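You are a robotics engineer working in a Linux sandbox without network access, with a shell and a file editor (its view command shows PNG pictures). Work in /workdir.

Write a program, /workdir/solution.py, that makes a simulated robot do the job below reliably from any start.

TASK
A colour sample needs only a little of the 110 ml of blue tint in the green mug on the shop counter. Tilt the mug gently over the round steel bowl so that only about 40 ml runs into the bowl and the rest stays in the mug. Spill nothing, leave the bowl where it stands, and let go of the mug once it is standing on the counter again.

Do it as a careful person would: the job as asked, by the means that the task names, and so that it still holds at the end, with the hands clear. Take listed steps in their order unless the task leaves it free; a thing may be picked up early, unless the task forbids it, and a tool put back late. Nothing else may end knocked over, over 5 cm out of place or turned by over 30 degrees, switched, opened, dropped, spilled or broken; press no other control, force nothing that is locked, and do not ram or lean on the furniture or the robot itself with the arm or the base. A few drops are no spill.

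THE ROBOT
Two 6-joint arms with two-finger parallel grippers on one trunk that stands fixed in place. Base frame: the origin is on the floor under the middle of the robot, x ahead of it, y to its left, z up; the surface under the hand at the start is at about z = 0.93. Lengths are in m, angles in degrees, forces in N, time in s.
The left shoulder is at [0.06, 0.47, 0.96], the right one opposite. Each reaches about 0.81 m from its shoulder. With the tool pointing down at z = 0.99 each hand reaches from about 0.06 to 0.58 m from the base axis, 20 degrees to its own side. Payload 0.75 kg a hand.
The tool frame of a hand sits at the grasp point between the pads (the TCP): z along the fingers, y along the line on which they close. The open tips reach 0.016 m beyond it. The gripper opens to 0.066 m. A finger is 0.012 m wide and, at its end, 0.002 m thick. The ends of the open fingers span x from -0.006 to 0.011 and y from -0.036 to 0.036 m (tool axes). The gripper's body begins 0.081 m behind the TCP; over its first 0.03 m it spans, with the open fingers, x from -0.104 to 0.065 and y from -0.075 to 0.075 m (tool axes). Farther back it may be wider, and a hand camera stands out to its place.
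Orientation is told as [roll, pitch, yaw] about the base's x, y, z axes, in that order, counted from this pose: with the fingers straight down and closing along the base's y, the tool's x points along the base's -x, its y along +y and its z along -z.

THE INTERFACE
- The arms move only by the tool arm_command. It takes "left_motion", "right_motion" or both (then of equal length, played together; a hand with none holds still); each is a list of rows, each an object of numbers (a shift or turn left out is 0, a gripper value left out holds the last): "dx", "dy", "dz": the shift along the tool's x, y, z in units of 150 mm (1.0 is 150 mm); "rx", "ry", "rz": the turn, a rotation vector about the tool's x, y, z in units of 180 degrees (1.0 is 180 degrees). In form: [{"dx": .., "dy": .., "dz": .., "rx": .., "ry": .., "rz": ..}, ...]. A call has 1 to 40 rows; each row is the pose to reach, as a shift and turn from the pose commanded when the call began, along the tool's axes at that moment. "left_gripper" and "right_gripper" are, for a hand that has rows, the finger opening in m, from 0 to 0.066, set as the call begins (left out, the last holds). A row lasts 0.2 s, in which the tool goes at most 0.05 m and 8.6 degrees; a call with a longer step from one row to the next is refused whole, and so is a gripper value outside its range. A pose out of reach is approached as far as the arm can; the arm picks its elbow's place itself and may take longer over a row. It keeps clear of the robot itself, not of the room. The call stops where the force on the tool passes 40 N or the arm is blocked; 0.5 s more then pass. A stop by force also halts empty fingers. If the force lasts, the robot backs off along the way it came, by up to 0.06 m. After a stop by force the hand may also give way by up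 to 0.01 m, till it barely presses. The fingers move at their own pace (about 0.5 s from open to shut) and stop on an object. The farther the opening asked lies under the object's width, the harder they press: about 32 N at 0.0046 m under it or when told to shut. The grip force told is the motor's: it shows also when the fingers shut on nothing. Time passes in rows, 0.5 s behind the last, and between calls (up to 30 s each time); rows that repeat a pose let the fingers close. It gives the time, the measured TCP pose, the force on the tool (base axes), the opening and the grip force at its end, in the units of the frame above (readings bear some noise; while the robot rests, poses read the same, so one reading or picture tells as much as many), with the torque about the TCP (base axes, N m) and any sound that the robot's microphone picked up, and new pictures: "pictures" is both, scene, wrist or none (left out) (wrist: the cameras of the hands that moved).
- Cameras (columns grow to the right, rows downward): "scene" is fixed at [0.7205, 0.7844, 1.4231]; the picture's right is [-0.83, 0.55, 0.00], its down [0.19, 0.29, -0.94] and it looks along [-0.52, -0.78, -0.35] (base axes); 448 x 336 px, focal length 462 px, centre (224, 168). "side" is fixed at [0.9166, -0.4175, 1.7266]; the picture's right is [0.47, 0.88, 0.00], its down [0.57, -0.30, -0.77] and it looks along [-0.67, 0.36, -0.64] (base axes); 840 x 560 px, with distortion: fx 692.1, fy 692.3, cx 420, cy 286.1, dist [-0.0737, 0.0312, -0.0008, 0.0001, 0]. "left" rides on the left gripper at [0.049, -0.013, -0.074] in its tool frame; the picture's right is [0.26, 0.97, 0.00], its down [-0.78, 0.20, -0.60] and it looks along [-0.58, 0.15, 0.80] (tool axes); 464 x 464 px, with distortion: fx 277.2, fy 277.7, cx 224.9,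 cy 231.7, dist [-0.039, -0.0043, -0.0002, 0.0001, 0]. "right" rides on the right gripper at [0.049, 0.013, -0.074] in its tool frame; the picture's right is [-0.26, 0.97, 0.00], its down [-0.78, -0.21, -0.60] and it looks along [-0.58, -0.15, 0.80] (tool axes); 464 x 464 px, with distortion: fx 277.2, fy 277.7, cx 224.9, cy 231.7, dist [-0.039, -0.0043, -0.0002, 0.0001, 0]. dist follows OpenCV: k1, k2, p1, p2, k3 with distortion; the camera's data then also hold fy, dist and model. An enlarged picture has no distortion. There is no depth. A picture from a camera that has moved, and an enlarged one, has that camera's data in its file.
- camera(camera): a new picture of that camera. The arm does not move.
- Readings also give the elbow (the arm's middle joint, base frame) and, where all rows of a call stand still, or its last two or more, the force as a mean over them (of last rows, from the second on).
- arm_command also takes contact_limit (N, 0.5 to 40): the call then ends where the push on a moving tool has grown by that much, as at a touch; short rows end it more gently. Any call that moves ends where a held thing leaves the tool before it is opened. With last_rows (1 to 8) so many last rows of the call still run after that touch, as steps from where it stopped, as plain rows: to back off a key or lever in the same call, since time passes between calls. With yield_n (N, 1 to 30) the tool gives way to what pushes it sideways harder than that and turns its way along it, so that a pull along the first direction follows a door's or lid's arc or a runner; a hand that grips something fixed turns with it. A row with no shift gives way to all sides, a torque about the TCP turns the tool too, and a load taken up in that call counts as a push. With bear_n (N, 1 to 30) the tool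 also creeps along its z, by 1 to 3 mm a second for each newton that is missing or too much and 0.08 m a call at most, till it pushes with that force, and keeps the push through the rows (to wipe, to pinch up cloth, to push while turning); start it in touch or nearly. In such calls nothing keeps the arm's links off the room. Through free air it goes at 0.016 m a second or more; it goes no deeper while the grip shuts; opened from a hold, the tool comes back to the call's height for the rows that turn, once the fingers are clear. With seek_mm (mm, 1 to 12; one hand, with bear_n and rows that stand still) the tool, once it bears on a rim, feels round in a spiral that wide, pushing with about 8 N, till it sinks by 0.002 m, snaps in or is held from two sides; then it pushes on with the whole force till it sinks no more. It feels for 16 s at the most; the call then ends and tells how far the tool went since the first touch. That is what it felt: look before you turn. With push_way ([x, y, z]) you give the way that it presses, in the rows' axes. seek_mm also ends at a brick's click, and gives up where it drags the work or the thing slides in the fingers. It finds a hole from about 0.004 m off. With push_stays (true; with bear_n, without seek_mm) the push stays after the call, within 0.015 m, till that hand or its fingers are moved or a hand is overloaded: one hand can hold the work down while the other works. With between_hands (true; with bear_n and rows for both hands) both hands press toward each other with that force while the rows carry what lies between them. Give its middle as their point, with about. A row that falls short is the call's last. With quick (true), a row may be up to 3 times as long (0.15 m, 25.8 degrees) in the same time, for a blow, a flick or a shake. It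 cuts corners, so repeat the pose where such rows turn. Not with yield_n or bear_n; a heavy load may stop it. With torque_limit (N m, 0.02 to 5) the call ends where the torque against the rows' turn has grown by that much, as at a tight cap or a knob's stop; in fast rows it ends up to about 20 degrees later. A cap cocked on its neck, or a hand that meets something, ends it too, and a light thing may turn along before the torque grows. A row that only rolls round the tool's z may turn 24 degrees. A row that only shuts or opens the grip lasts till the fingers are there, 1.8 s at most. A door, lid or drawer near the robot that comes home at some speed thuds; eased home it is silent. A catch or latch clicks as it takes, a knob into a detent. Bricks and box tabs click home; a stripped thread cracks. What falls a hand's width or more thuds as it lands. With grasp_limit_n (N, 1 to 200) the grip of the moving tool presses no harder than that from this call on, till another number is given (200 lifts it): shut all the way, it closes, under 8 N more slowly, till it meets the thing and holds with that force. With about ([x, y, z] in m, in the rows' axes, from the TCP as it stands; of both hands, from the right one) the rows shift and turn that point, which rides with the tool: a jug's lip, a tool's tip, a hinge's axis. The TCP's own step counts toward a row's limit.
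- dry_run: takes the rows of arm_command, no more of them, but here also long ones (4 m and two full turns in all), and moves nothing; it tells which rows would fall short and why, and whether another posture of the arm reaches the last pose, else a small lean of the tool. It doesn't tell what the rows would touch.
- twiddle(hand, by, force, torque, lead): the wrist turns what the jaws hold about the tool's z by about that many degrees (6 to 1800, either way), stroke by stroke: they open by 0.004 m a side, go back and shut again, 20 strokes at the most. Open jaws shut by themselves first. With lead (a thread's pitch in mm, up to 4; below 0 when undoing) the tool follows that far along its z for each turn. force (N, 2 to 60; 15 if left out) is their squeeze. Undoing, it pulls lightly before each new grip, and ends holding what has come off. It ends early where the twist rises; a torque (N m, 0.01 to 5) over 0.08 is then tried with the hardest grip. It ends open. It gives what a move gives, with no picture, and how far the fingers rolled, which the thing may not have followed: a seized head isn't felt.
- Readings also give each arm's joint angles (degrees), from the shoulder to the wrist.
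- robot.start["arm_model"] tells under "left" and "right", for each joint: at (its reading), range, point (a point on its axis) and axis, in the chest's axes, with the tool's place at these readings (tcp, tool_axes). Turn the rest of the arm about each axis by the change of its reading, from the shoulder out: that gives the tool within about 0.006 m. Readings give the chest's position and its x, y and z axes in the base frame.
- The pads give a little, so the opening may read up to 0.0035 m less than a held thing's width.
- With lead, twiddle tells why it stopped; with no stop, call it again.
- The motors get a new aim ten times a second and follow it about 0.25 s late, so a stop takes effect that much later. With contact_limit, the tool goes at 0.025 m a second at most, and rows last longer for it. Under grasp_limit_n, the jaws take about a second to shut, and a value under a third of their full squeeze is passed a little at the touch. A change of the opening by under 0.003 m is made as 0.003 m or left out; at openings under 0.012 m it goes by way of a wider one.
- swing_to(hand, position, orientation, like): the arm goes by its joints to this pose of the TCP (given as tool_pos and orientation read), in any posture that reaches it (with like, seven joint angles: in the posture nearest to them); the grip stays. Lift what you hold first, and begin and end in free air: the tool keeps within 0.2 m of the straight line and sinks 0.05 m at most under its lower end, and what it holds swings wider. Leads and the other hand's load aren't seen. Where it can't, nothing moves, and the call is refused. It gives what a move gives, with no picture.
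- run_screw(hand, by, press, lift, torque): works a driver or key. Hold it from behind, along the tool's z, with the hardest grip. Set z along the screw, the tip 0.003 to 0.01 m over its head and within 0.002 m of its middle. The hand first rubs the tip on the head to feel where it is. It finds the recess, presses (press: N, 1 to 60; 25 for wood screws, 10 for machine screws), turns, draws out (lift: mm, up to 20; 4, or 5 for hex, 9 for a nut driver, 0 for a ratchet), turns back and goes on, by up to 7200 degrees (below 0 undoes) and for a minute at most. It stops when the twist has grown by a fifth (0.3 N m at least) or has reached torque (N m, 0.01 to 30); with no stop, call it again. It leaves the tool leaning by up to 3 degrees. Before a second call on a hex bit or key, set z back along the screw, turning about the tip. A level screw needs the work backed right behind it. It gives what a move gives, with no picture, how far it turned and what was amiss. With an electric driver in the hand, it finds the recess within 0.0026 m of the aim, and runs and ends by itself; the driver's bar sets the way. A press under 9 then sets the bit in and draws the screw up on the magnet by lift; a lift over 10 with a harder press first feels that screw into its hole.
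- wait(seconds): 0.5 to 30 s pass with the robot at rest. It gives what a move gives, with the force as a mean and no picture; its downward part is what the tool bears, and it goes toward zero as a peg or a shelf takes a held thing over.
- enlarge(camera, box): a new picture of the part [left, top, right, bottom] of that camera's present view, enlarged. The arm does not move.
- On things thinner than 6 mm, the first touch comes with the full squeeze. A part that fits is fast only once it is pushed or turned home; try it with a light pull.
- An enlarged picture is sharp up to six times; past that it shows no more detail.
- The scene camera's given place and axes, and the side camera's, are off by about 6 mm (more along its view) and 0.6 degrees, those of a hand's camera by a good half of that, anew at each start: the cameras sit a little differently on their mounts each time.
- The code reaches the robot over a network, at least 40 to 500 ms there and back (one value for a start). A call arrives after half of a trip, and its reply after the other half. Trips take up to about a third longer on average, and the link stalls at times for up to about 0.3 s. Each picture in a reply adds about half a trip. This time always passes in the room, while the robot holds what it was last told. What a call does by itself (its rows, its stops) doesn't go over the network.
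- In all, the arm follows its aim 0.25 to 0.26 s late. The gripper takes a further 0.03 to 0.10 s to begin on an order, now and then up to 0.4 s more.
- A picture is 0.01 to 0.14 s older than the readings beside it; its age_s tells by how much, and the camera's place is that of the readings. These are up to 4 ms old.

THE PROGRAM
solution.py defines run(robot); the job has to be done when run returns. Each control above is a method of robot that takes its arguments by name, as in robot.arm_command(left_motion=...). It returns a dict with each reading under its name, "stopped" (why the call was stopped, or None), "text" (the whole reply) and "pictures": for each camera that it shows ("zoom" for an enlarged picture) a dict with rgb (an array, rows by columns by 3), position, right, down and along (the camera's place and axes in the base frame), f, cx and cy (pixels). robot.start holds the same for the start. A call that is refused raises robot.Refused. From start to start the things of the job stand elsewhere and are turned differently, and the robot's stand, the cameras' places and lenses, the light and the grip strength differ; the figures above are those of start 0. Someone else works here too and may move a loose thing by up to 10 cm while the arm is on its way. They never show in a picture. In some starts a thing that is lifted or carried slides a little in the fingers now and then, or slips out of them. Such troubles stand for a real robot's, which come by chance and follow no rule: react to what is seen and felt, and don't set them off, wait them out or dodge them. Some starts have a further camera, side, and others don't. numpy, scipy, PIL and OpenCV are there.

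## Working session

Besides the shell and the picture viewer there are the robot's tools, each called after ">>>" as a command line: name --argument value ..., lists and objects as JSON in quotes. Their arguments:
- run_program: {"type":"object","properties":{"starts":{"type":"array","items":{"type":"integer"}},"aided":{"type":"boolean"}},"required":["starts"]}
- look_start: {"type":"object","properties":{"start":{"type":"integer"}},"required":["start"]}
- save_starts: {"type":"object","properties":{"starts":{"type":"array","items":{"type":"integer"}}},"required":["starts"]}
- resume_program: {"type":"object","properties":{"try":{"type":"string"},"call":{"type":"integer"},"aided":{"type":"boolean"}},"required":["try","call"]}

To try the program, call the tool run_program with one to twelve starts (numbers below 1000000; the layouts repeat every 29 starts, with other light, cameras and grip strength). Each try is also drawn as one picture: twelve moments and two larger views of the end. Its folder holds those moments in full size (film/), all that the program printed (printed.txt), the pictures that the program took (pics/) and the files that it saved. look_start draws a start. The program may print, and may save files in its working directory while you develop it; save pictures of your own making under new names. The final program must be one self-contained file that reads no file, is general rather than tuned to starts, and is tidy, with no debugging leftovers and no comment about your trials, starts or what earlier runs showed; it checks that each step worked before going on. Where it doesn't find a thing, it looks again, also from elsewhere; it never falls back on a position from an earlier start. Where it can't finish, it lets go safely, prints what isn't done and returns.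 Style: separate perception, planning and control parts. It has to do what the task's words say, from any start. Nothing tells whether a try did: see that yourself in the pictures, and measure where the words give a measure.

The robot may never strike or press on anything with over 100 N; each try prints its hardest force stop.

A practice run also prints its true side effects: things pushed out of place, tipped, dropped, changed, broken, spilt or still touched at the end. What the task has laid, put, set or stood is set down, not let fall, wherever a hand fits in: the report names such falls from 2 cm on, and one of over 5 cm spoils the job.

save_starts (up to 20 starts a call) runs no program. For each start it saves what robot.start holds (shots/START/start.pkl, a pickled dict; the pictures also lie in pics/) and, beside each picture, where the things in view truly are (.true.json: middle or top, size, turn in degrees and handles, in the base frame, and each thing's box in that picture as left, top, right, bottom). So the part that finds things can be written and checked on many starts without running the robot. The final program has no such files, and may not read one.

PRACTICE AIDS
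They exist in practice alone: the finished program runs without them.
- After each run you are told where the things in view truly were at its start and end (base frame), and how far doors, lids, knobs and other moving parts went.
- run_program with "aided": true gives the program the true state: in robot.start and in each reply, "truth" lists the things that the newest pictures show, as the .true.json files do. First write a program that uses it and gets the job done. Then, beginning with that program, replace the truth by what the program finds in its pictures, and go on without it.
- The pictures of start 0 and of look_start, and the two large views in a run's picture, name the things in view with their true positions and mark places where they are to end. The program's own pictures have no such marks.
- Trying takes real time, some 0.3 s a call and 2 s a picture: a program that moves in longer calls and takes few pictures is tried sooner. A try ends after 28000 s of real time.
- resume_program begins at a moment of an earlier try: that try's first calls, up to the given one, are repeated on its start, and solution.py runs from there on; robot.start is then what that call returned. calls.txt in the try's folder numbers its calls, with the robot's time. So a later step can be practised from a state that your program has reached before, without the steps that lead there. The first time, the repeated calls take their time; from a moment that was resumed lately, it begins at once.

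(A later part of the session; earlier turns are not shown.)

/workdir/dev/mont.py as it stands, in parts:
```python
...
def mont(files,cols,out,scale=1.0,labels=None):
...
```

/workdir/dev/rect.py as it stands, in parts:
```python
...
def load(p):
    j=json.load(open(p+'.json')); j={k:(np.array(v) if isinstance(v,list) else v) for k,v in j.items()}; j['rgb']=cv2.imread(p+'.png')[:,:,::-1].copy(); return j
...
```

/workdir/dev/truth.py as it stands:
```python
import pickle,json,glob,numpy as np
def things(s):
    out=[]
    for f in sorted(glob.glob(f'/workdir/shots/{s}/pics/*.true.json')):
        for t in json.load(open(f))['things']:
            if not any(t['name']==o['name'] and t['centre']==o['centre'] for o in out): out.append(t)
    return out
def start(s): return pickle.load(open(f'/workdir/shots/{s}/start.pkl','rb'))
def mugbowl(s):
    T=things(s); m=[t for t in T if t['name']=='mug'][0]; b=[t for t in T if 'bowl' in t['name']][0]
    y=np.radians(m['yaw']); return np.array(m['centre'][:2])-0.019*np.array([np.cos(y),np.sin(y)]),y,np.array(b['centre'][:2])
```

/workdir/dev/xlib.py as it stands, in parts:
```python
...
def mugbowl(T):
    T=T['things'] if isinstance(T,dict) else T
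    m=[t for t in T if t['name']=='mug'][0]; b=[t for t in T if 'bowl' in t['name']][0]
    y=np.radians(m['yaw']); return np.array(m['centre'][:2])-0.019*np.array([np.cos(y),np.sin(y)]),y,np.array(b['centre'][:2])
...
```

View /workdir/dev/m1.png

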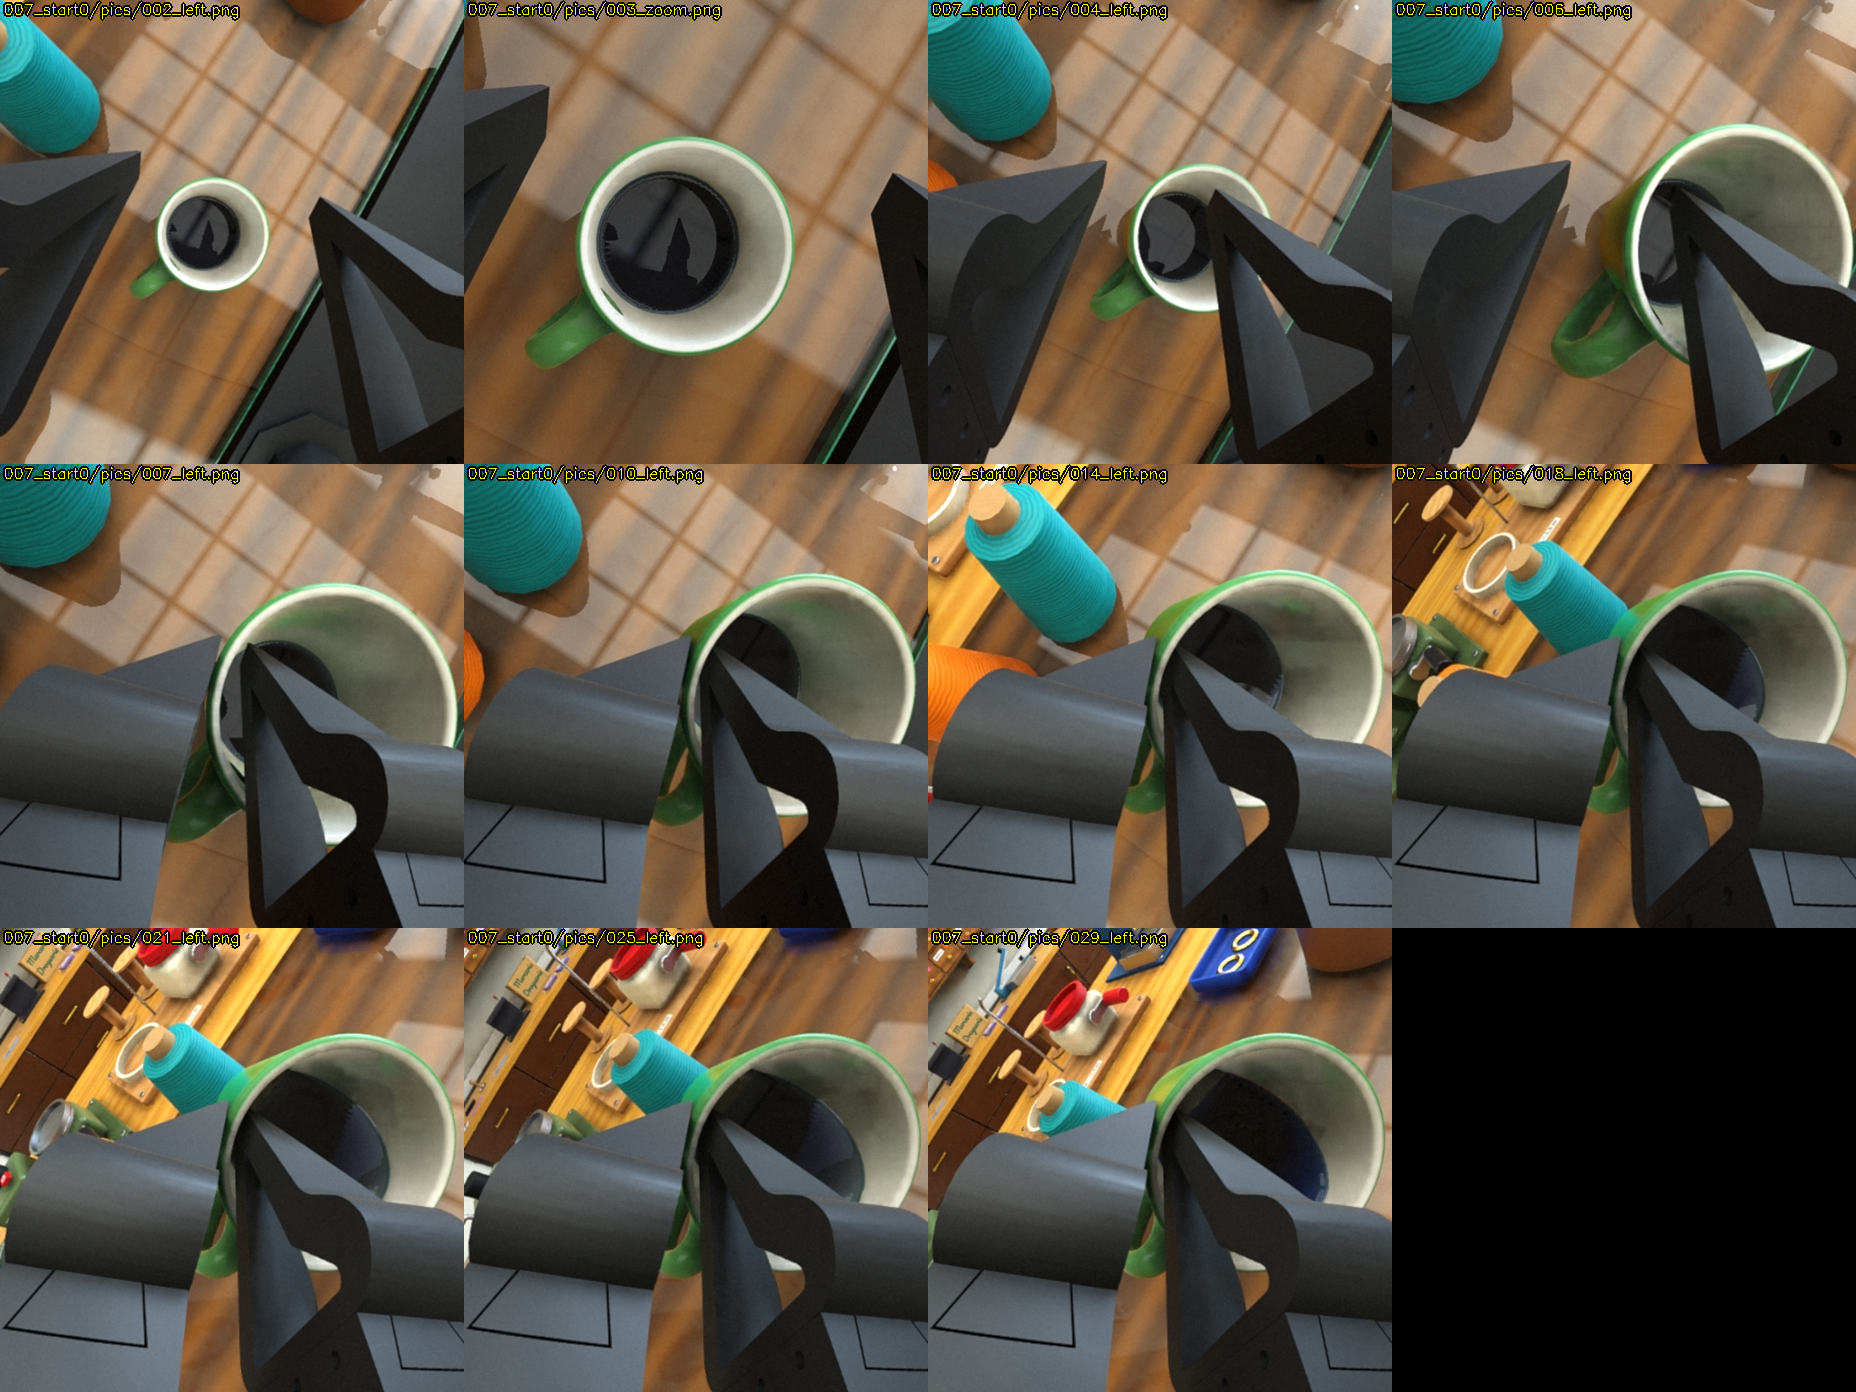

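View /workdir/dev/m2.png

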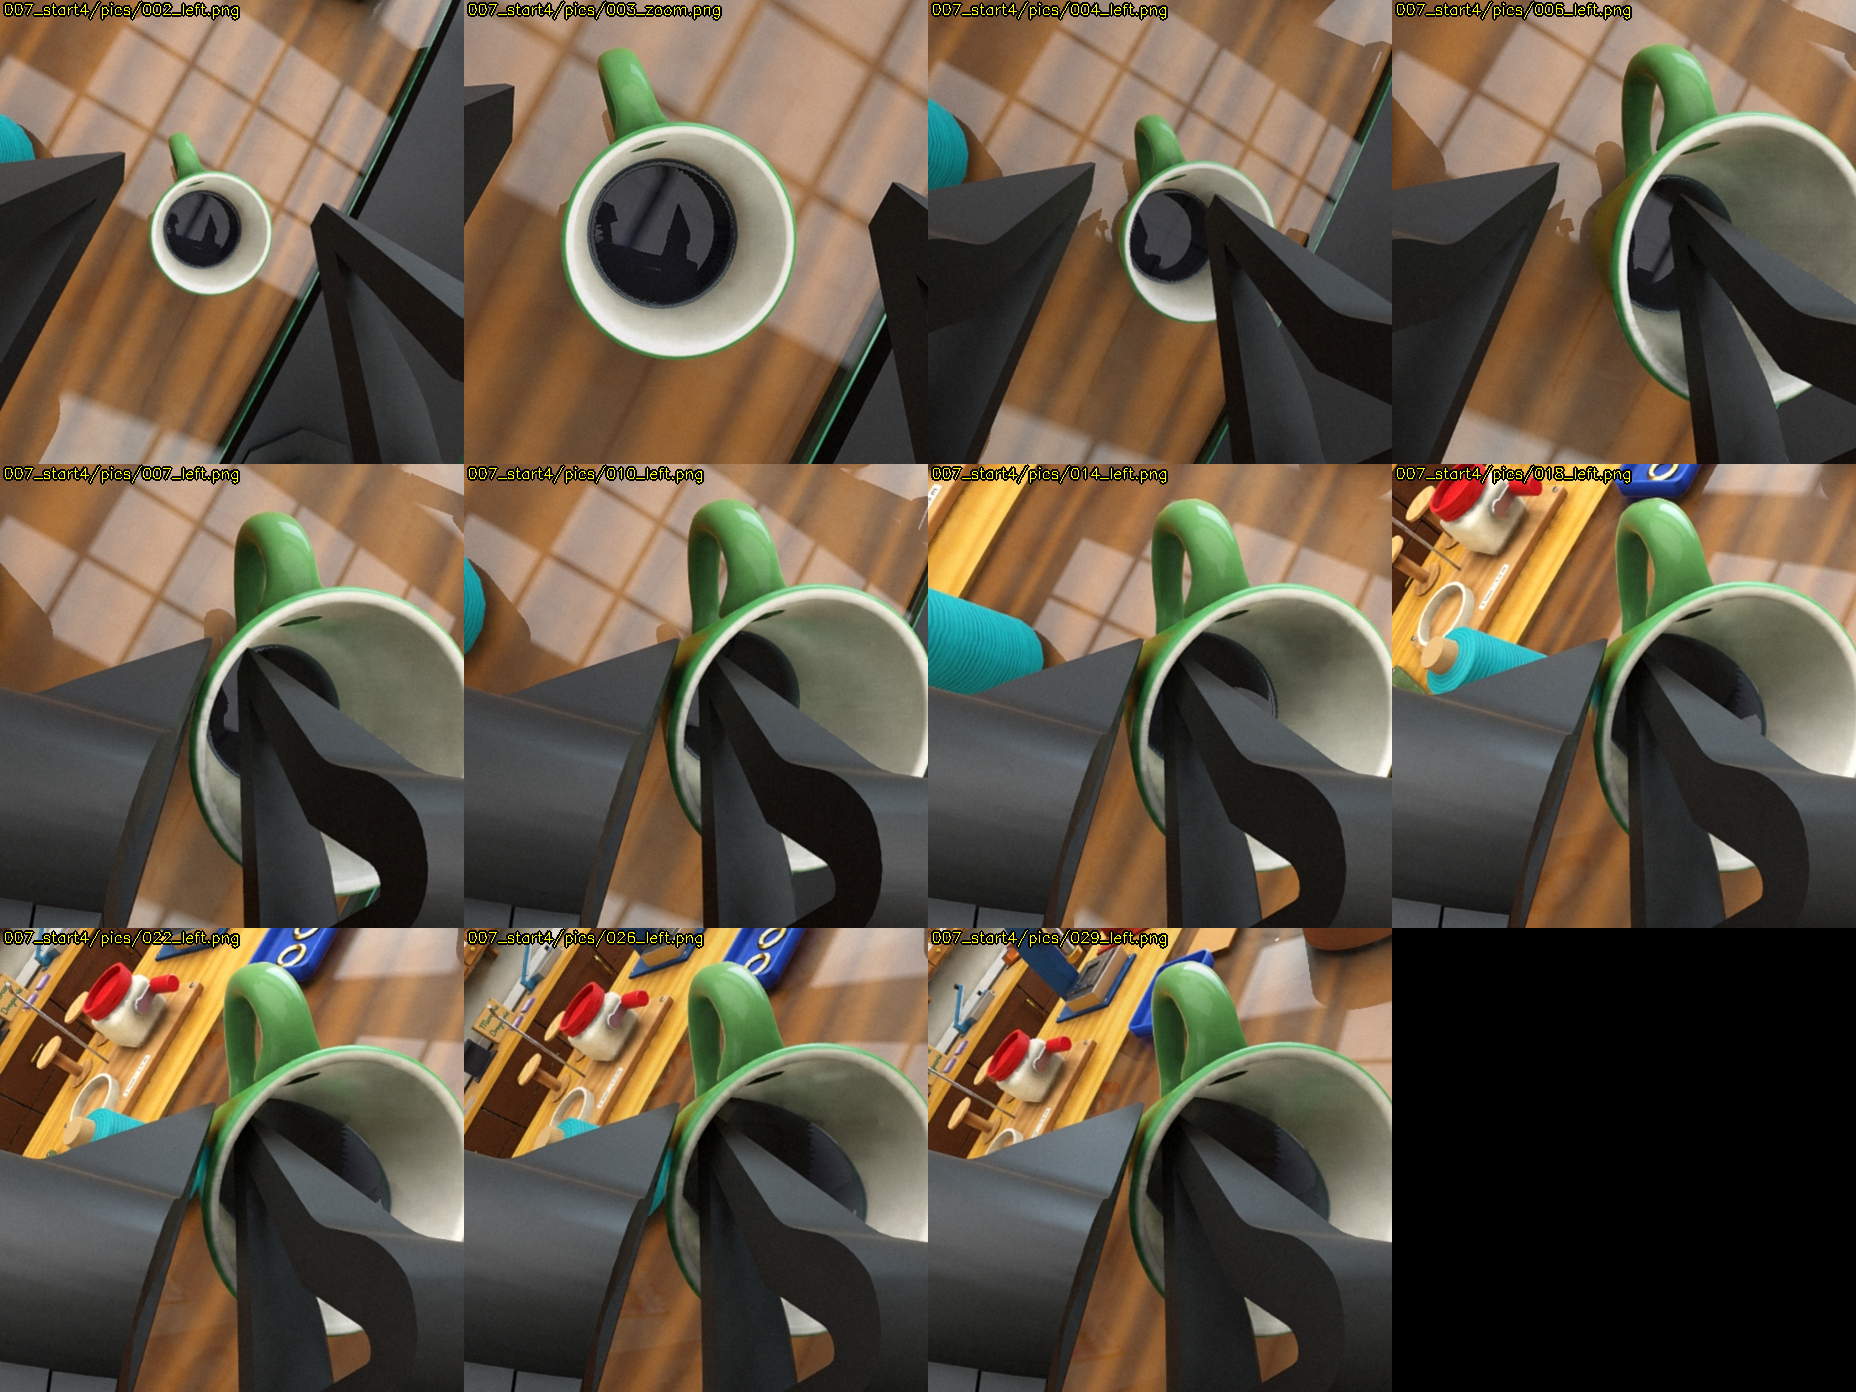

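View /workdir/dev/m3.png

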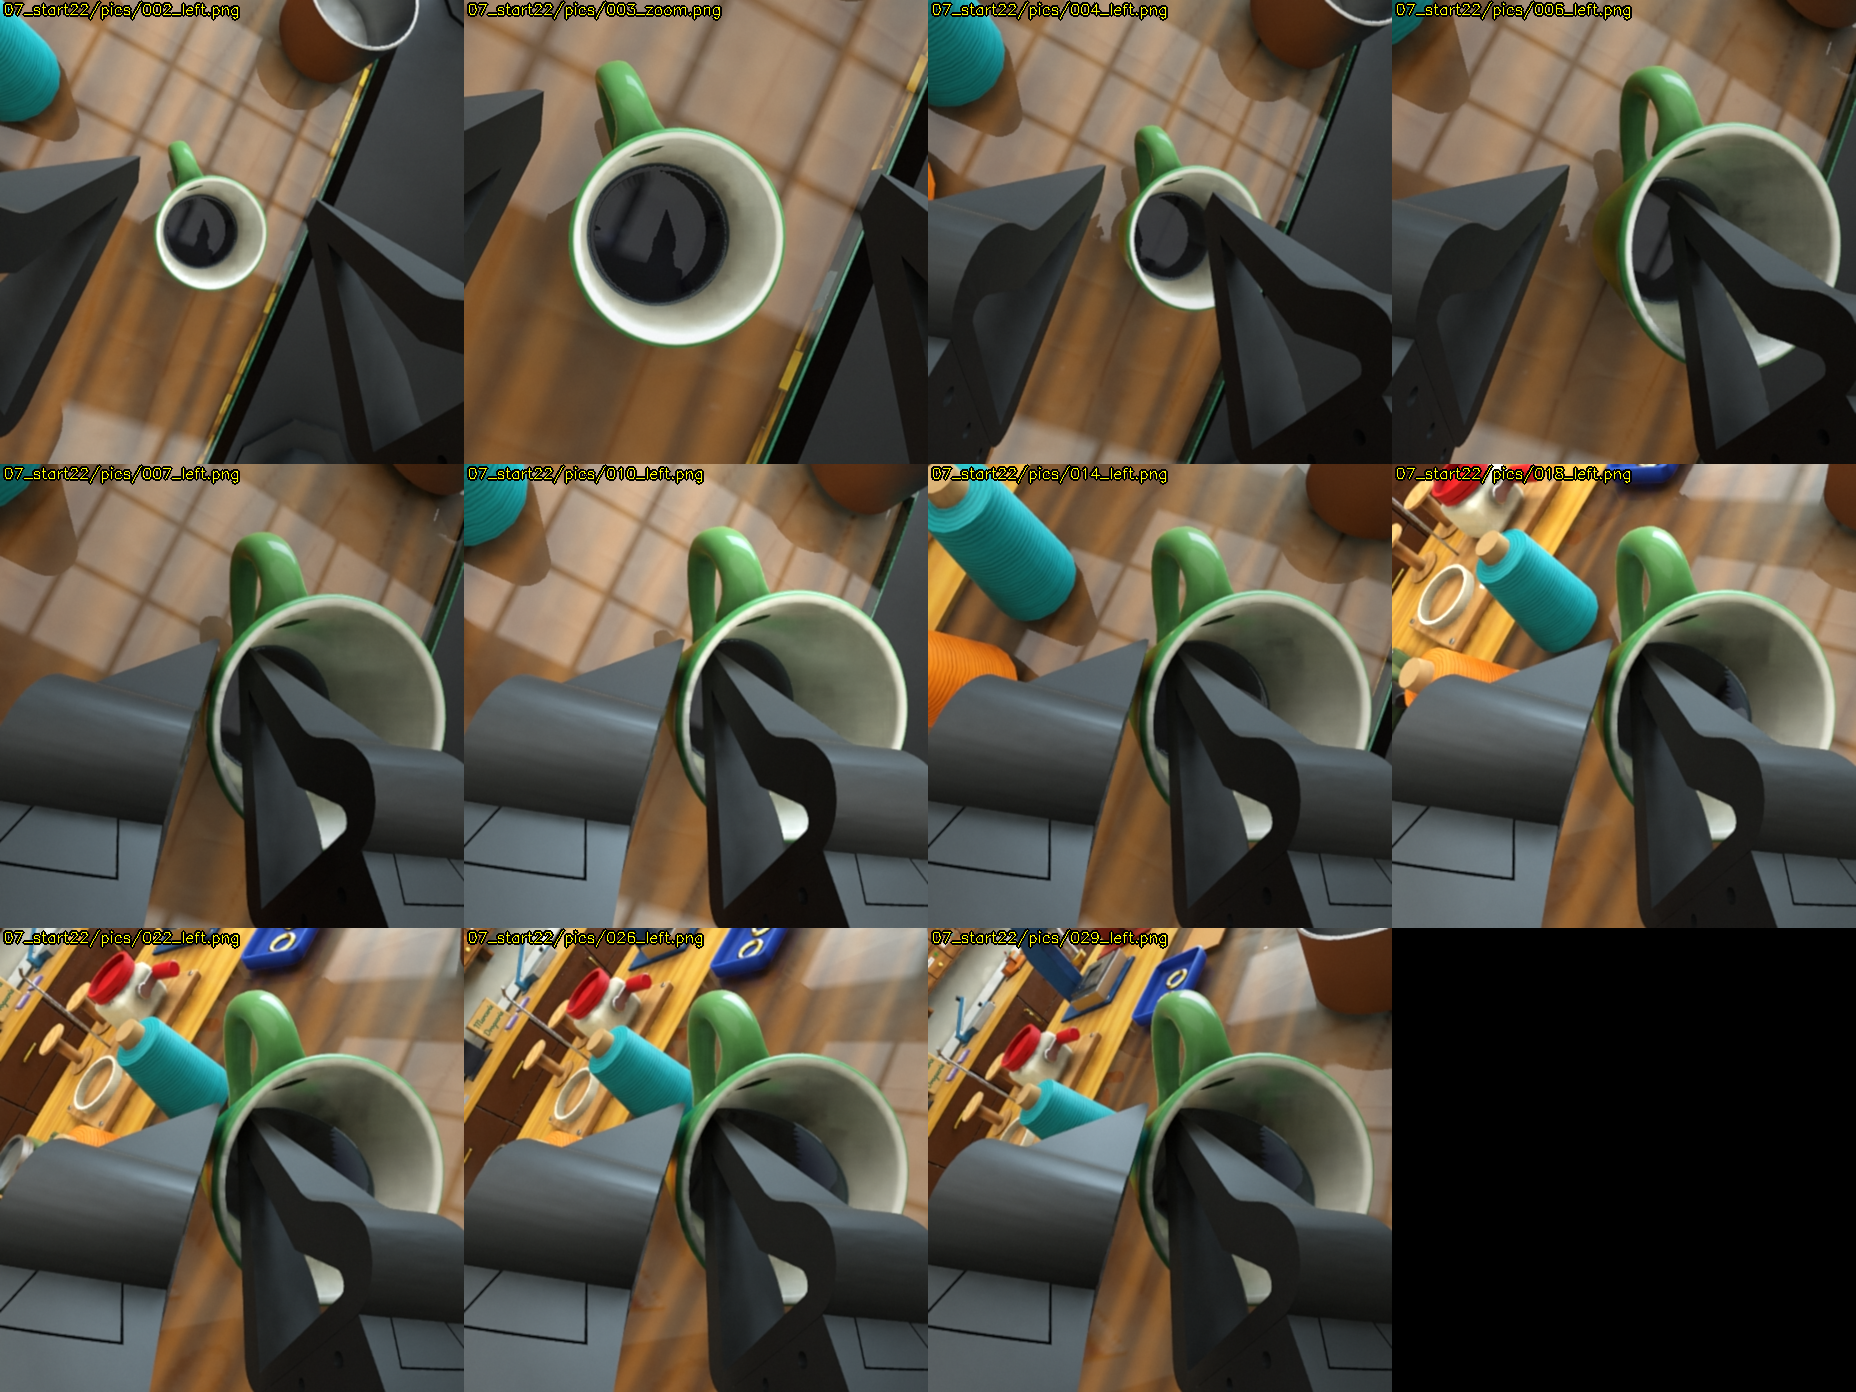

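```bash
cd /workdir/dev && cat > t1.py <<'E'
import cv2,numpy as np
from truth import *
a=cv2.imread('../runs/007_start4/pics/003_zoom.png')[110:370,85:345]
b=cv2.imread('../runs/007_start0/pics/029_left.png')[85:345,204:464]
cv2.imwrite('m1.png',np.hstack([cv2.resize(x,None,fx=3.5,fy=3.5,interpolation=cv2.INTER_CUBIC) for x in (a,b)]))
S=set()
for s in range(40):
    for t in things(s):
        if t['name']=='mug' or 'bowl' in t['name']: S.add((t['name'],tuple(t['size']),t['centre'][2]))
print(S)
print(things(0)[0])
st=start(0); print([k for k in st]); print({k:v for k,v in st['pictures']['left'].items() if k!='rgb'})
E
python3 t1.py; cat ../runs/007_start0/printed.txt | cut -c1-260
```

```text
{('cleaner bowl', (0.12, 0.117, 0.07), 0.965), ('mug', (0.116, 0.078, 0.095), 0.977)}
{'name': 'mug', 'centre': [0.403, 0.245, 0.977], 'size': [0.116, 0.078, 0.095], 'yaw': 70.0, 'tilt': 0, 'foot_top_z': [0.93, 1.025], 'handles': [[0.422, 0.295, 0.985]], 'box': [-26, 91, 53, 168]}
['stopped', 'text', 'time_s', 'left_tool_pos', 'left_orientation', 'left_ft_force', 'left_moment', 'left_width', 'left_finger_force', 'left_joint angles', 'left_elbow', 'right_tool_pos', 'right_orientation', 'right_ft_force', 'right_moment', 'right_width', 'right_finger_force', 'right_joint angles', 'right_elbow', 'chest position', 'chest axes', 'pictures', 'arm_model']
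{'position': array([0.2519, 0.4576, 1.2321]), 'right': array([-0.2548,  0.967 ,  0.001 ]), 'down': array([0.7808, 0.2052, 0.5901]), 'along': array([ 0.5705,  0.1512, -0.8074]), 'f': 277.2, 'cx': 224.9, 'cy': 231.7, 'fy': 277.7, 'dist': array([-0.039 , -0.0043, -0.0002,  0.0001,  0.    ]), 'model': 'radial', 'age_s': 0.098}
fk check [-0.0001  0.0001  0.0004]
  t 3.7 err [ 4.3 -3.4 -4.7] [0.1 1.2 0.4] off [ 0.2 -2.1  0.6  0.2 -0.7  0. ] s [ 1. -1.  1. -1. -1.  1.] q [ 23.  -3.  89.  27.  72. 130.] F 18 w 0.0661 0.1
look [([0.403, 0.245, 0.977], 70.0, 0)]
lookzoom [([0.403, 0.245, 0.977], 70.0, 0)]
  t 5.8 err [-1.5  0.7  2.6] [-0.2 -0.5  0. ] off [-0.1 -0.2  0.2  0.5 -0.6 -0.1] s [-1.  1.  1.  1. -1. -1.] q [ 20.  -1.  97.  30.  64. 120.] F 8 w 0.0399 0.0
hover [([0.403, 0.245, 0.977], 70.0, 0)]
  t 8.5 err [ 0.7 -0.1  0.3] [-0.3 -0.   0.3] off [ 0.1 -0.2  0.2  0.1 -0.4 -0. ] s [-1.  1.  1.  1. -1. -1.] q [ 20.   2. 105.  34.  54. 114.] F 8 w 0.0399 0.0
down [([0.403, 0.245, 0.977], 70.0, 0)]
shut [([0.407, 0.247, 0.979], 71.0, 4)]
  t 13.0 err [ -0.8   1.4 -11.9] [ 1.5  1.3 -0.3] off [ 0.1 -2.4 -0.8  0.5 -0.1  0.4] s [ 0. -1. -1. -1.  1.  1.] q [ 20.   1. 100.  30.  61. 119.] F 13 w 0.0061 32.6
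  t 14.2 err [ 0.2 -0.4 -1.4] [-0.   0.1  0.1] off [-0.3 -2.6 -1.   0.9 -0.4  0.2] s [-1. -1. -1.  1. -1. -0.] q [ 20.   0. 100.  31.  60. 118.] F 11 w 0.0057 31.5
lift [([0.407, 0.236, 1.011], 80.0, 12)]
  t 17.5 err [-0.2  0.2  2.4] [ 0.1 -0.5 -0.1] off [ 0.1 -2.4 -0.2  0.6 -0.4  0.2] s [ 1. -1.  1. -1. -1. -1.] q [ 24.  -9. 109.  26.  41. 113.] F 17 w 0.0049 31.9
th20 [([0.423, 0.235, 1.026], 78.0, 28)]
  t 23.1 err [-1.5 -0.1  0.5] [-0.4  0.2  0. ] off [ 0.1 -2.1 -0.4 -0.5 -0.5  0.8] s [ 1. -1.  1. -1. -1. -1.] q [ 30. -16. 122.  22.  18. 109.] F 16 w 0.0049 32.2
th40 [([0.431, 0.238, 1.031], 78.0, 45)]
  t 27.3 err [0.1 0.3 0.7] [-0.5  0.5  0.3] off [ 0.3 -2.  -0.3 -3.  -0.8  3.1] s [ 1. -1.  1. -1. -1.  1.] q [ 32. -18. 128.  12.   4. 114.] F 15 w 0.0049 31.8
th50 [([0.435, 0.24, 1.032], 78.0, 54)]
  t 32.2 err [-1.7 -2.2 -3. ] [ 0.3  0.7 -0.9] off [   0.4   -2.2   -0.2 -171.4    5.4  171.8] s [ 1. -1.  1. -1.  1.  1.] q [ 34. -18. 132.  23.  -2. 100.] F 14 w 0.0049 32.3
th55 [([0.433, 0.24, 1.028], 77.0, 58)]
  t 36.1 err [-15.8 -26.3   0.7] [-2.7  5.7 -8.1] off [  0.9  -2.3   2.3  81.7  23.8 -83.3] s [ 1. -1.  1. -1.  1.  1.] q [ 35. -19. 133. -49.  -7. 172.] F 12 w 0.0049 31.4
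th60 [([0.413, 0.209, 1.03], 70.0, 59)]
Traceback (most recent call last):
  File "solution.py", line 165, in run
    L.follow([pose(th0+(th-th0)*f) for f in ease(n)]); th0=th
    ~~~~~~~~^^^^^^^^^^^^^^^^^^^^^^^^^^^^^^^^^^^^^^^^^
  File "solution.py", line 129, in follow
    r=s.play(out,**kw); s.want=poses[-1]
  File "solution.py", line 26, in play
    s.last=s.r.arm_command(**a,**k); s.p,s.R=ch[-1]
           ~~~~~~~~~~~~~~~^^^^^^^^^
Refused: row 3 steps farther than a row can; nothing moved
```

View /workdir/dev/m1.png

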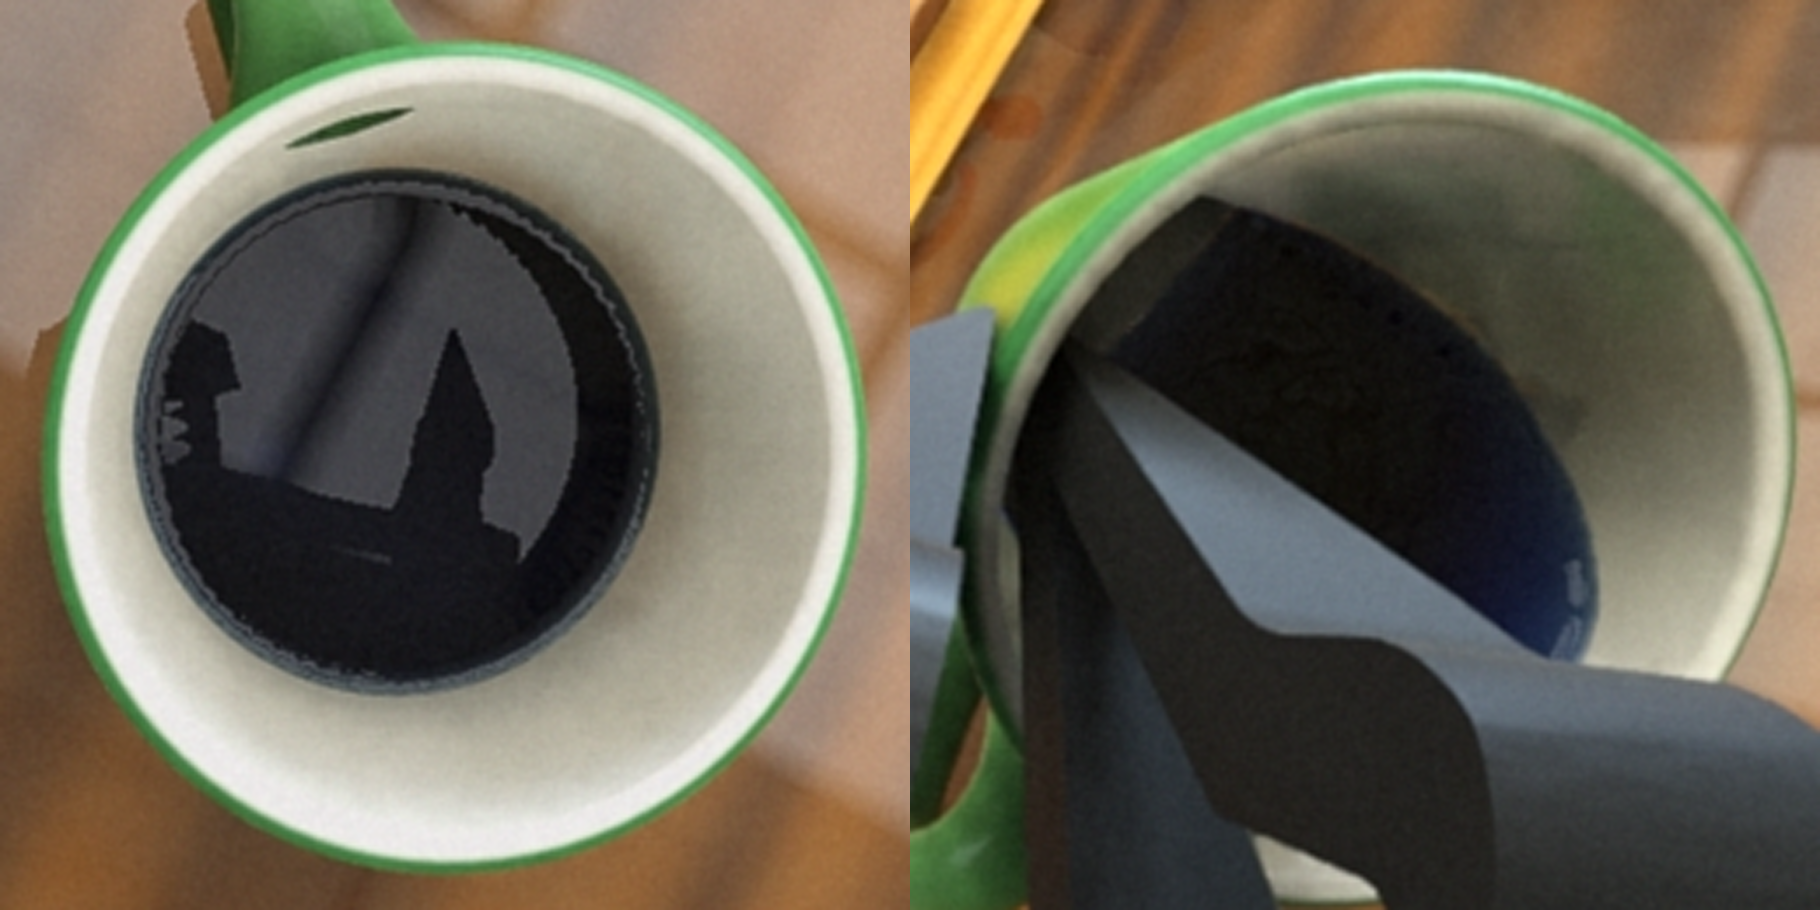

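```bash
mkdir -p /workdir/src && cd /workdir/dev && cat > fit0.py <<'E'
from xlib import *
from scipy.optimize import least_squares
from scipy.ndimage import gaussian_filter1d
class View:
    def __init__(s,p):
        s.rgb=np.asarray(p['rgb'],np.float32); s.pos=np.array(p['position'],float)
        s.axes=np.array([p['right'],p['down'],p['along']],float)
        u,_,vt=np.linalg.svd(s.axes); s.axes=u@vt
        s.f=np.array([p['f'],p.get('fy') or p['f']]); s.c=np.array([p['cx'],p['cy']])
        d=p.get('dist'); s.k=np.zeros(5) if d is None else np.array(d,float)
    def _d(s,n):
        x,y=n[...,0],n[...,1]; r2=np.minimum(x*x+y*y,3); k1,k2,p1,p2,k3=s.k; g=1+r2*(k1+r2*(k2+r2*k3))
        return np.stack([x*g+2*p1*x*y+p2*(r2+2*x*x),y*g+p1*(r2+2*y*y)+2*p2*x*y],-1)
    def project(s,P):
        d=(P-s.pos)@s.axes.T; return s._d(d[...,:2]/np.maximum(d[...,2:],1e-3))*s.f+s.c
    def rays(s,uv):
        t=(uv-s.c)/s.f; n=t.copy()
        for _ in range(6): n=n+t-s._d(n)
        r=np.concatenate([n,np.ones_like(n[...,:1])],-1)@s.axes; return r/np.linalg.norm(r,axis=-1,keepdims=True)
    def sample(s,img,uv):
        uv=(uv-HALF).astype(np.float32); return cv2.remap(img,uv[...,0],uv[...,1],cv2.INTER_LINEAR,borderMode=cv2.BORDER_CONSTANT,borderValue=np.nan)
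HALF=0.0
def frame(a,ref=np.array([1.,0,0])):
    u=ref-a*(ref@a); u/=np.linalg.norm(u); return u,np.cross(a,u)
def ring(c,a,r,n,ref=np.array([1.,0,0])):
    u,v=frame(a,ref); t=np.linspace(0,2*np.pi,n,endpoint=False)[:,None]; return c+r*(np.cos(t)*u+np.sin(t)*v)
def tilted(a,w):
    u,v=frame(a,np.array([0,1.,0]) if abs(a[1])<.8 else np.array([1.,0,0])); b=a+w[0]*u+w[1]*v; return b/np.linalg.norm(b)
def steps(view,sig,uv,nrm,reach,sigma=1.0):
    t=np.arange(-reach-3,reach+3.01,0.5); prof=view.sample(sig,uv[:,None]+t[None,:,None]*nrm[:,None])
    g=np.nan_to_num(gaussian_filter1d(prof,sigma*2,axis=1,order=1)*2)[:,5:-5]; t=t[5:-5]
    k=np.clip(g.argmax(1),1,len(t)-2); i=np.arange(len(k)); a,b,c=g[i,k-1],g[i,k],g[i,k+1]
    off=t[k]+0.25*(a-c)/np.minimum(a-2*b+c,-1e-9); ok=(b>=a)&(b>=c)
    return uv+np.where(ok,off,0)[:,None]*nrm,np.where(ok,b,0)
def normals(uv):
    t=np.roll(uv,-1,0)-np.roll(uv,1,0); n=np.stack([t[:,1],-t[:,0]],1); n/=np.linalg.norm(n,axis=1,keepdims=True)
    return n*np.sign(((uv-uv.mean(0))*n).sum())
RB=0.0373; RI=0.035; DEEP=0.089
def fit_rim(view,c,a,sa=0.2,reaches=(40,14,5,2.5)):
    I=view.rgb; sig=I[...,1]-(I[...,0]+I[...,2])/2
    sig=sig/(cv2.GaussianBlur(I[...,1],(0,0),3)+25)
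    a0=a.copy(); x=np.r_[c,0,0]
    for reach in reaches:
        c,a=x[:3],tilted(a0,x[3:]); uv=view.project(ring(c,a,RB,240)); n=normals(uv)
        e,st=steps(view,sig,uv,n,reach)
        inner=view.sample(I,(e-2.5*n)[None])[0]
        with np.errstate(invalid='ignore'): ok=(st>0.03)&(inner.min(1)>0.65*inner.max(1))&(inner.max(1)>45)
        d=view.rays(e[ok]); px=view.f[0]/np.linalg.norm(c-view.pos)
        def res(x):
            c,a=x[:3],tilted(a0,x[3:]); X=view.pos+d*(((c-view.pos)@a)/(d@a))[:,None]
            return np.r_[(np.linalg.norm(X-c,axis=1)-RB)*px,x[3:]/sa*0.5]
        r=least_squares(res,x,loss='cauchy',f_scale=max(reach/8,0.3),x_scale=[.001]*3+[.02]*2); x=r.x
    good=np.abs(r.fun[:-2])<0.8
    return x[:3],tilted(a0,x[3:]),e[ok][good],r.fun[:-2][good].std()
_g=(np.arange(80)+.5)/40-1; _w=np.sqrt(1-_g**2); _w/=_w.sum()
def volume(h,slope): return np.pi*RI**2*1e6*(_w*np.maximum(0,DEEP+h+slope*RI*_g)).sum()
def on_wall(view,uv,c,a):
    d=view.rays(uv); o=view.pos-c; dp=d-np.outer(d@a,a); op=o-a*(o@a)
    A=(dp*dp).sum(1); B=dp@op; C=op@op-RI**2; t=(-B+np.sqrt(np.maximum(B*B-A*C,0)))/A
    return o+d*t[:,None]
def fit_liquid(view,c,a,sg=0.05,g0=Z):
    sig=np.log(view.rgb[...,:2].mean(2)+15); lin=view.rgb[...,:2].mean(2)
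    W=ring(np.zeros(3),a,RI,180); zs=-np.arange(0.001,0.09,0.0005)
    P=c+W[:,None]+zs[None,:,None]*a
    d=view.pos-P; s=((c-P)@a)/(d@a); vis=(np.linalg.norm(P+d*s[...,None]-c,axis=-1)<RI-0.001)&(((view.pos-P)*-W[:,None]).sum(-1)>0.012*RI)
    # coarse search over planes
    best=[]
    gx=cv2.Sobel(cv2.GaussianBlur(sig,(0,0),2),cv2.CV_32F,1,0)/8; gy=cv2.Sobel(cv2.GaussianBlur(sig,(0,0),2),cv2.CV_32F,0,1)/8
    U=view.project(P); GX,GY=np.nan_to_num(view.sample(gx,U))*vis,np.nan_to_num(view.sample(gy,U))*vis
    for w0 in np.linspace(-2,2,9)*sg:
        for w1 in np.linspace(-2,2,9)*sg:
            n=tilted(g0,[w0,w1]); z0=-(W@n)/(a@n); hs=-np.arange(0.0,0.12,0.0005)
            k=np.round((-(z0[:,None]+hs)-0.001)/0.0005).astype(int); inside=(k>=0)&(k<len(zs)); k=k.clip(0,len(zs)-1); i=np.arange(len(W))[:,None]
            uv=view.project(c+W[:,None]+(z0[:,None]+hs)[...,None]*a); t=np.roll(uv,-1,0)-np.roll(uv,1,0); L=np.linalg.norm(t,axis=-1)
            nx,ny=t[...,1]/L,-t[...,0]/L; sgn=np.sign(((uv-uv.mean(0))*np.stack([nx,ny],-1)).sum((0,2)))
            al=(GX[i,k]*nx+GY[i,k]*ny)*sgn; ac=np.abs(GX[i,k]*ny-GY[i,k]*nx)
            sc=(np.clip(al-3*ac,0,0.15)*inside).sum(0); j=sc.argmax(); best.append((sc[j],hs[j],w0,w1))
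    sc,*x=max(best); x=np.array(x)
    for reach in (5,3,2):
        n=tilted(g0,x[1:]); z=x[0]-(W@n)/(a@n); uv=view.project(c+W+z[:,None]*a); N=normals(uv)
        k=np.round((-z-0.001)/0.0005).astype(int); ok=(k>=0)&(k<len(zs)-16); ok&=vis[np.arange(len(W)),k.clip(0,len(zs)-1)]
        e,st=steps(view,lin,uv,N,reach); dark=view.sample(lin,(e-3*N)[None])[0]; light=view.sample(lin,(e+3*N)[None])[0]
        with np.errstate(invalid='ignore'): ok&=(st>3)&(dark<0.7*light)
        if ok.sum()<8: return None
        X=on_wall(view,e[ok],c,a); k=np.abs(((view.project(c+X+0.001*a)-e[ok])*N[ok]).sum(1))*1000
        def res(x):
            n=tilted(g0,x[1:]); return np.r_[((X@n)/(a@n)-x[0])*k,x[1:]/sg*0.5]
        r=least_squares(res,x,loss='cauchy',f_scale=0.4,x_scale=[.001,.02,.02]); x=r.x
    n=tilted(g0,x[1:]); th=np.arccos(a@n); good=np.abs(r.fun[:-2])<1
    return dict(h=x[0],n=n,tilt=np.degrees(th),V=volume(x[0],np.tan(th)),free=-(x[0]+RI*np.tan(th)),pts=e[ok][good],rms=r.fun[:-2][good].std(),sc=sc)
def draw(view,*ptss):
    im=cv2.resize(view.rgb[:,:,::-1].astype(np.uint8),None,fx=1,fy=1)
    for p,col in zip(ptss,((0,0,255),(255,0,255),(255,255,0))):
        for q in p: cv2.circle(im,(int(round(q[0])),int(round(q[1]))),1,col,-1)
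    return im
if __name__=='__main__':
    from mont import mont
    ims=[];lab=[]
    for st in (0,4,22):
        log=pickle.load(open(f'../runs/007_start{st}/log.pkl','rb')); m,y,b=mugbowl(log[0][1]['truth']); c=np.array([*m,1.025]); a=Z; held=None
        for tag,r in log:
            v=View(list(r['pictures'].values())[0])
            if held is not None: c,a=v.pos+v.axes.T@held[0],v.axes.T@held[1]
            t0=time.time(); c,a,pts,rms=fit_rim(v,c,a); t1=time.time(); L=fit_liquid(v,c,a); t2=time.time()
            cc=(v.axes@(c-v.pos),v.axes@a)
            if tag in('shut',) or held is not None: held=cc
            T=[t for t in r['truth'] if t['name']=='mug'][0]
            print(st,tag.ljust(8),'c',(cc[0]*1e3).round(1),'a',cc[1].round(3),'tilt %.1f'%np.degrees(np.arccos(a[2])),'true',T['tilt'],len(pts),'%.2f'%rms,'|',L and 'h %.1f tilt %.1f V %.1f free %.1f n %s %d %.2f'%(L['h']*1e3,L['tilt'],L['V'],L['free']*1e3,np.degrees(L['n'][:2]).round(1),len(L['pts']),L['rms']),'%.2f %.2f'%(t1-t0,t2-t1))
            if st==0 or tag=='th60': ims.append(draw(v,pts,L['pts'] if L else [])); lab.append(tag)
    mont(ims[:12],4,'m1.png',1,lab)
E
python3 fit0.py
```

```text
0 look     c [ -7.7   1.8 189. ] a [ 0.14  -0.019 -0.99 ] tilt 4.6 true 0 239 0.11 | h -76.0 tilt 46.8 V 61.1 free 38.7 n [-39.    2.7] 103 0.35 0.11 0.78
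0 lookzoom c [ -8.    1.9 186.8] a [ 0.121 -0.014 -0.993] tilt 4.7 true 0 240 0.07 | h -93.3 tilt 49.0 V 25.1 free 53.1 n [-37.3  14.3] 41 0.44 0.02 0.57
0 hover    c [ 27.1   3.2 143.8] a [ 0.152 -0.015 -0.988] tilt 3.0 true 0 176 0.10 | h -69.5 tilt 9.3 V 75.0 free 63.8 n [-7.2  1.3] 73 0.31 0.02 0.52
0 down     c [40.6  5.7 82.9] a [ 0.16  -0.009 -0.987] tilt 2.8 true 0 138 0.21 | h -70.2 tilt 7.7 V 72.5 free 65.5 n [-0.   4.9] 41 0.34 0.03 0.53
0 shut     c [33.4  5.6 79.2] a [ 0.089 -0.009 -0.996] tilt 4.4 true 4 147 0.22 | h -65.0 tilt 7.3 V 92.3 free 60.5 n [-2.8 -2.1] 53 0.18 0.03 0.49
0 lift     c [36.4  3.3 85. ] a [ 0.113  0.206 -0.972] tilt 9.5 true 12 144 0.22 | h -78.2 tilt 15.5 V 41.5 free 68.5 n [12.2  8.6] 45 0.31 0.03 0.56
0 th20     c [36.5  2.5 86. ] a [ 0.071  0.286 -0.956] tilt 27.2 true 28 127 0.23 | h -72.7 tilt 38.5 V 65.5 free 44.9 n [10. -5.] 29 0.23 0.03 0.60
0 th40     c [36.5  2.6 85.6] a [ 0.075  0.281 -0.957] tilt 44.7 true 45 118 0.22 | h -77.0 tilt 52.9 V 64.8 free 30.6 n [ 8.3 -0.8] 34 0.28 0.02 0.56
0 th50     c [36.5  2.7 85.4] a [ 0.077  0.283 -0.956] tilt 54.2 true 54 120 0.25 | h -80.0 tilt 60.3 V 69.1 free 18.6 n [ 6.2 -0.4] 35 0.27 0.02 0.56
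0 th55     c [36.5  2.6 85.3] a [ 0.073  0.282 -0.957] tilt 58.0 true 58 114 0.21 | h -85.3 tilt 64.2 V 66.5 free 12.9 n [6.5 0.9] 34 0.24 0.02 0.50
0 th60     c [36.4  2.6 85.2] a [ 0.074  0.284 -0.956] tilt 59.0 true 59 111 0.21 | h -82.4 tilt 63.7 V 71.3 free 11.7 n [ 4.7 -0.6] 38 0.39 0.02 0.48
4 look     c [ -7.2   1.5 172.8] a [ 0.227  0.087 -0.97 ] tilt 4.8 true 0 240 0.14 | h -73.2 tilt 26.8 V 61.0 free 55.5 n [21.4 -2. ] 88 0.36 0.02 0.50
4 lookzoom c [ -6.8   1.8 170.4] a [ 0.222  0.088 -0.971] tilt 4.6 true 0 240 0.08 | h -70.3 tilt 13.5 V 71.9 free 61.9 n [8.9 0.8] 49 0.43 0.02 0.52
4 hover    c [ 23.8   5.2 131. ] a [ 0.187  0.048 -0.981] tilt 2.4 true 0 181 0.12 | h -72.1 tilt 6.6 V 64.9 free 68.1 n [ 4.2 -0.5] 65 0.49 0.02 0.53
4 down     c [36.9  8.5 69.1] a [ 0.18   0.046 -0.983] tilt 2.0 true 0 141 0.16 | h -72.3 tilt 11.5 V 64.1 free 65.2 n [8.9 3.4] 48 0.36 0.02 0.58
4 shut     c [30.4 12.8 66.2] a [ 0.111  0.061 -0.992] tilt 2.4 true 4 135 0.23 | h -70.3 tilt 7.2 V 72.0 free 65.9 n [ 6.8 -2.2] 51 0.38 0.03 0.60
4 lift     c [33.4 11.5 70.3] a [ 0.168  0.151 -0.974] tilt 6.0 true 5 129 0.20 | h -70.0 tilt 11.2 V 73.0 free 63.1 n [ 5.7 -1.6] 43 0.34 0.03 0.58
4 th20     c [33.4 11.5 70.4] a [ 0.17   0.154 -0.973] tilt 24.7 true 23 119 0.24 | h -72.2 tilt 36.2 V 66.4 free 46.6 n [11.  -3.2] 28 0.35 0.02 0.63
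4 th40     c [33.3 11.2 69.6] a [ 0.151  0.147 -0.978] tilt 43.6 true 42 115 0.20 | h -74.7 tilt 48.4 V 66.1 free 35.2 n [ 4.9 -0.3] 47 0.37 0.03 0.57
4 th50     c [33.3 11.2 69.7] a [ 0.151  0.152 -0.977] tilt 53.0 true 51 116 0.21 | h -77.4 tilt 56.5 V 68.8 free 24.4 n [ 3.4 -1.1] 35 0.40 0.02 0.59
4 th55     c [33.1 11.  69. ] a [ 0.133  0.146 -0.98 ] tilt 56.2 true 54 112 0.23 | h -79.0 tilt 59.2 V 69.4 free 20.3 n [ 2.9 -0.8] 40 0.39 0.03 0.57
4 th60     c [33.  10.9 68.8] a [ 0.124  0.15  -0.981] tilt 55.8 true 54 113 0.23 | h -78.9 tilt 59.0 V 69.3 free 20.6 n [ 2.9 -1.2] 39 0.36 0.02 0.58
22 look     c [-10.9   0.4 187.4] a [-0.148 -0.066 -0.987] tilt 18.8 true 0 229 0.14 | h -50.2 tilt 52.1 V 149.7 free 5.2 n [-30.9  -7. ] 56 0.29 0.03 0.50
22 lookzoom c [-11.    0.4 184.6] a [-0.145 -0.073 -0.987] tilt 18.8 true 0 240 0.09 | h -48.6 tilt 50.4 V 155.3 free 6.4 n [-29.4  -7.4] 49 0.31 0.02 0.51
22 hover    c [ 18.6   2.9 148.5] a [-0.482 -0.058 -0.874] tilt 37.4 true 0 183 0.13 | h -1.6 tilt 0.6 V 336.3 free 1.2 n [33.3  8.4] 37 0.08 0.02 0.49
22 down     c [25.9  3.7 88.7] a [-0.793 -0.099 -0.601] tilt 61.6 true 0 164 0.24 | h -39.4 tilt 47.1 V 191.1 free 1.7 n [13.2  6.3] 18 0.48 0.02 0.55
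22 shut     c [21.4  5.9 85.3] a [-0.704 -0.173 -0.689] tilt 55.3 true 3 153 0.32 | h -54.8 tilt 56.6 V 135.2 free 1.8 n [-2.1  9.7] 19 0.43 0.03 0.58
22 lift     c [22.7  4.2 87.2] a [-0.723 -0.178 -0.668] tilt 57.2 true 3 154 0.27 | h -45.5 tilt 51.3 V 167.5 free 1.8 n [5.3 6.6] 20 0.38 0.03 0.59
22 th20     c [22.7  4.8 86.4] a [-0.726 -0.158 -0.67 ] tilt 37.0 true 20 145 0.32 | h -1.6 tilt 0.7 V 336.5 free 1.1 n [33.9  8.7] 48 0.20 0.03 0.61
22 th40     c [22.6  4.4 86.8] a [-0.726 -0.171 -0.666] tilt 20.1 true 39 133 0.29 | h -1.4 tilt 0.9 V 337.1 free 0.8 n [17.8 10.1] 40 0.18 0.02 0.56
22 th50     c [22.6  4.5 86.6] a [-0.726 -0.169 -0.666] tilt 13.5 true 48 130 0.31 | h -1.9 tilt 0.1 V 335.4 free 1.8 n [ 7.6 11.1] 43 0.24 0.02 0.60
22 th55     c [22.6  4.5 86.3] a [-0.724 -0.166 -0.669] tilt 11.5 true 53 137 0.34 | h -2.4 tilt 0.9 V 333.4 free 1.8 n [ 2.1 11. ] 41 0.23 0.03 0.58
22 th60     c [22.7  4.3 86.2] a [-0.721 -0.168 -0.673] tilt 12.5 true 54 134 0.34 | h -3.9 tilt 3.8 V 327.3 free 1.6 n [-0.1 12.1] 42 0.32 0.02 0.55
```

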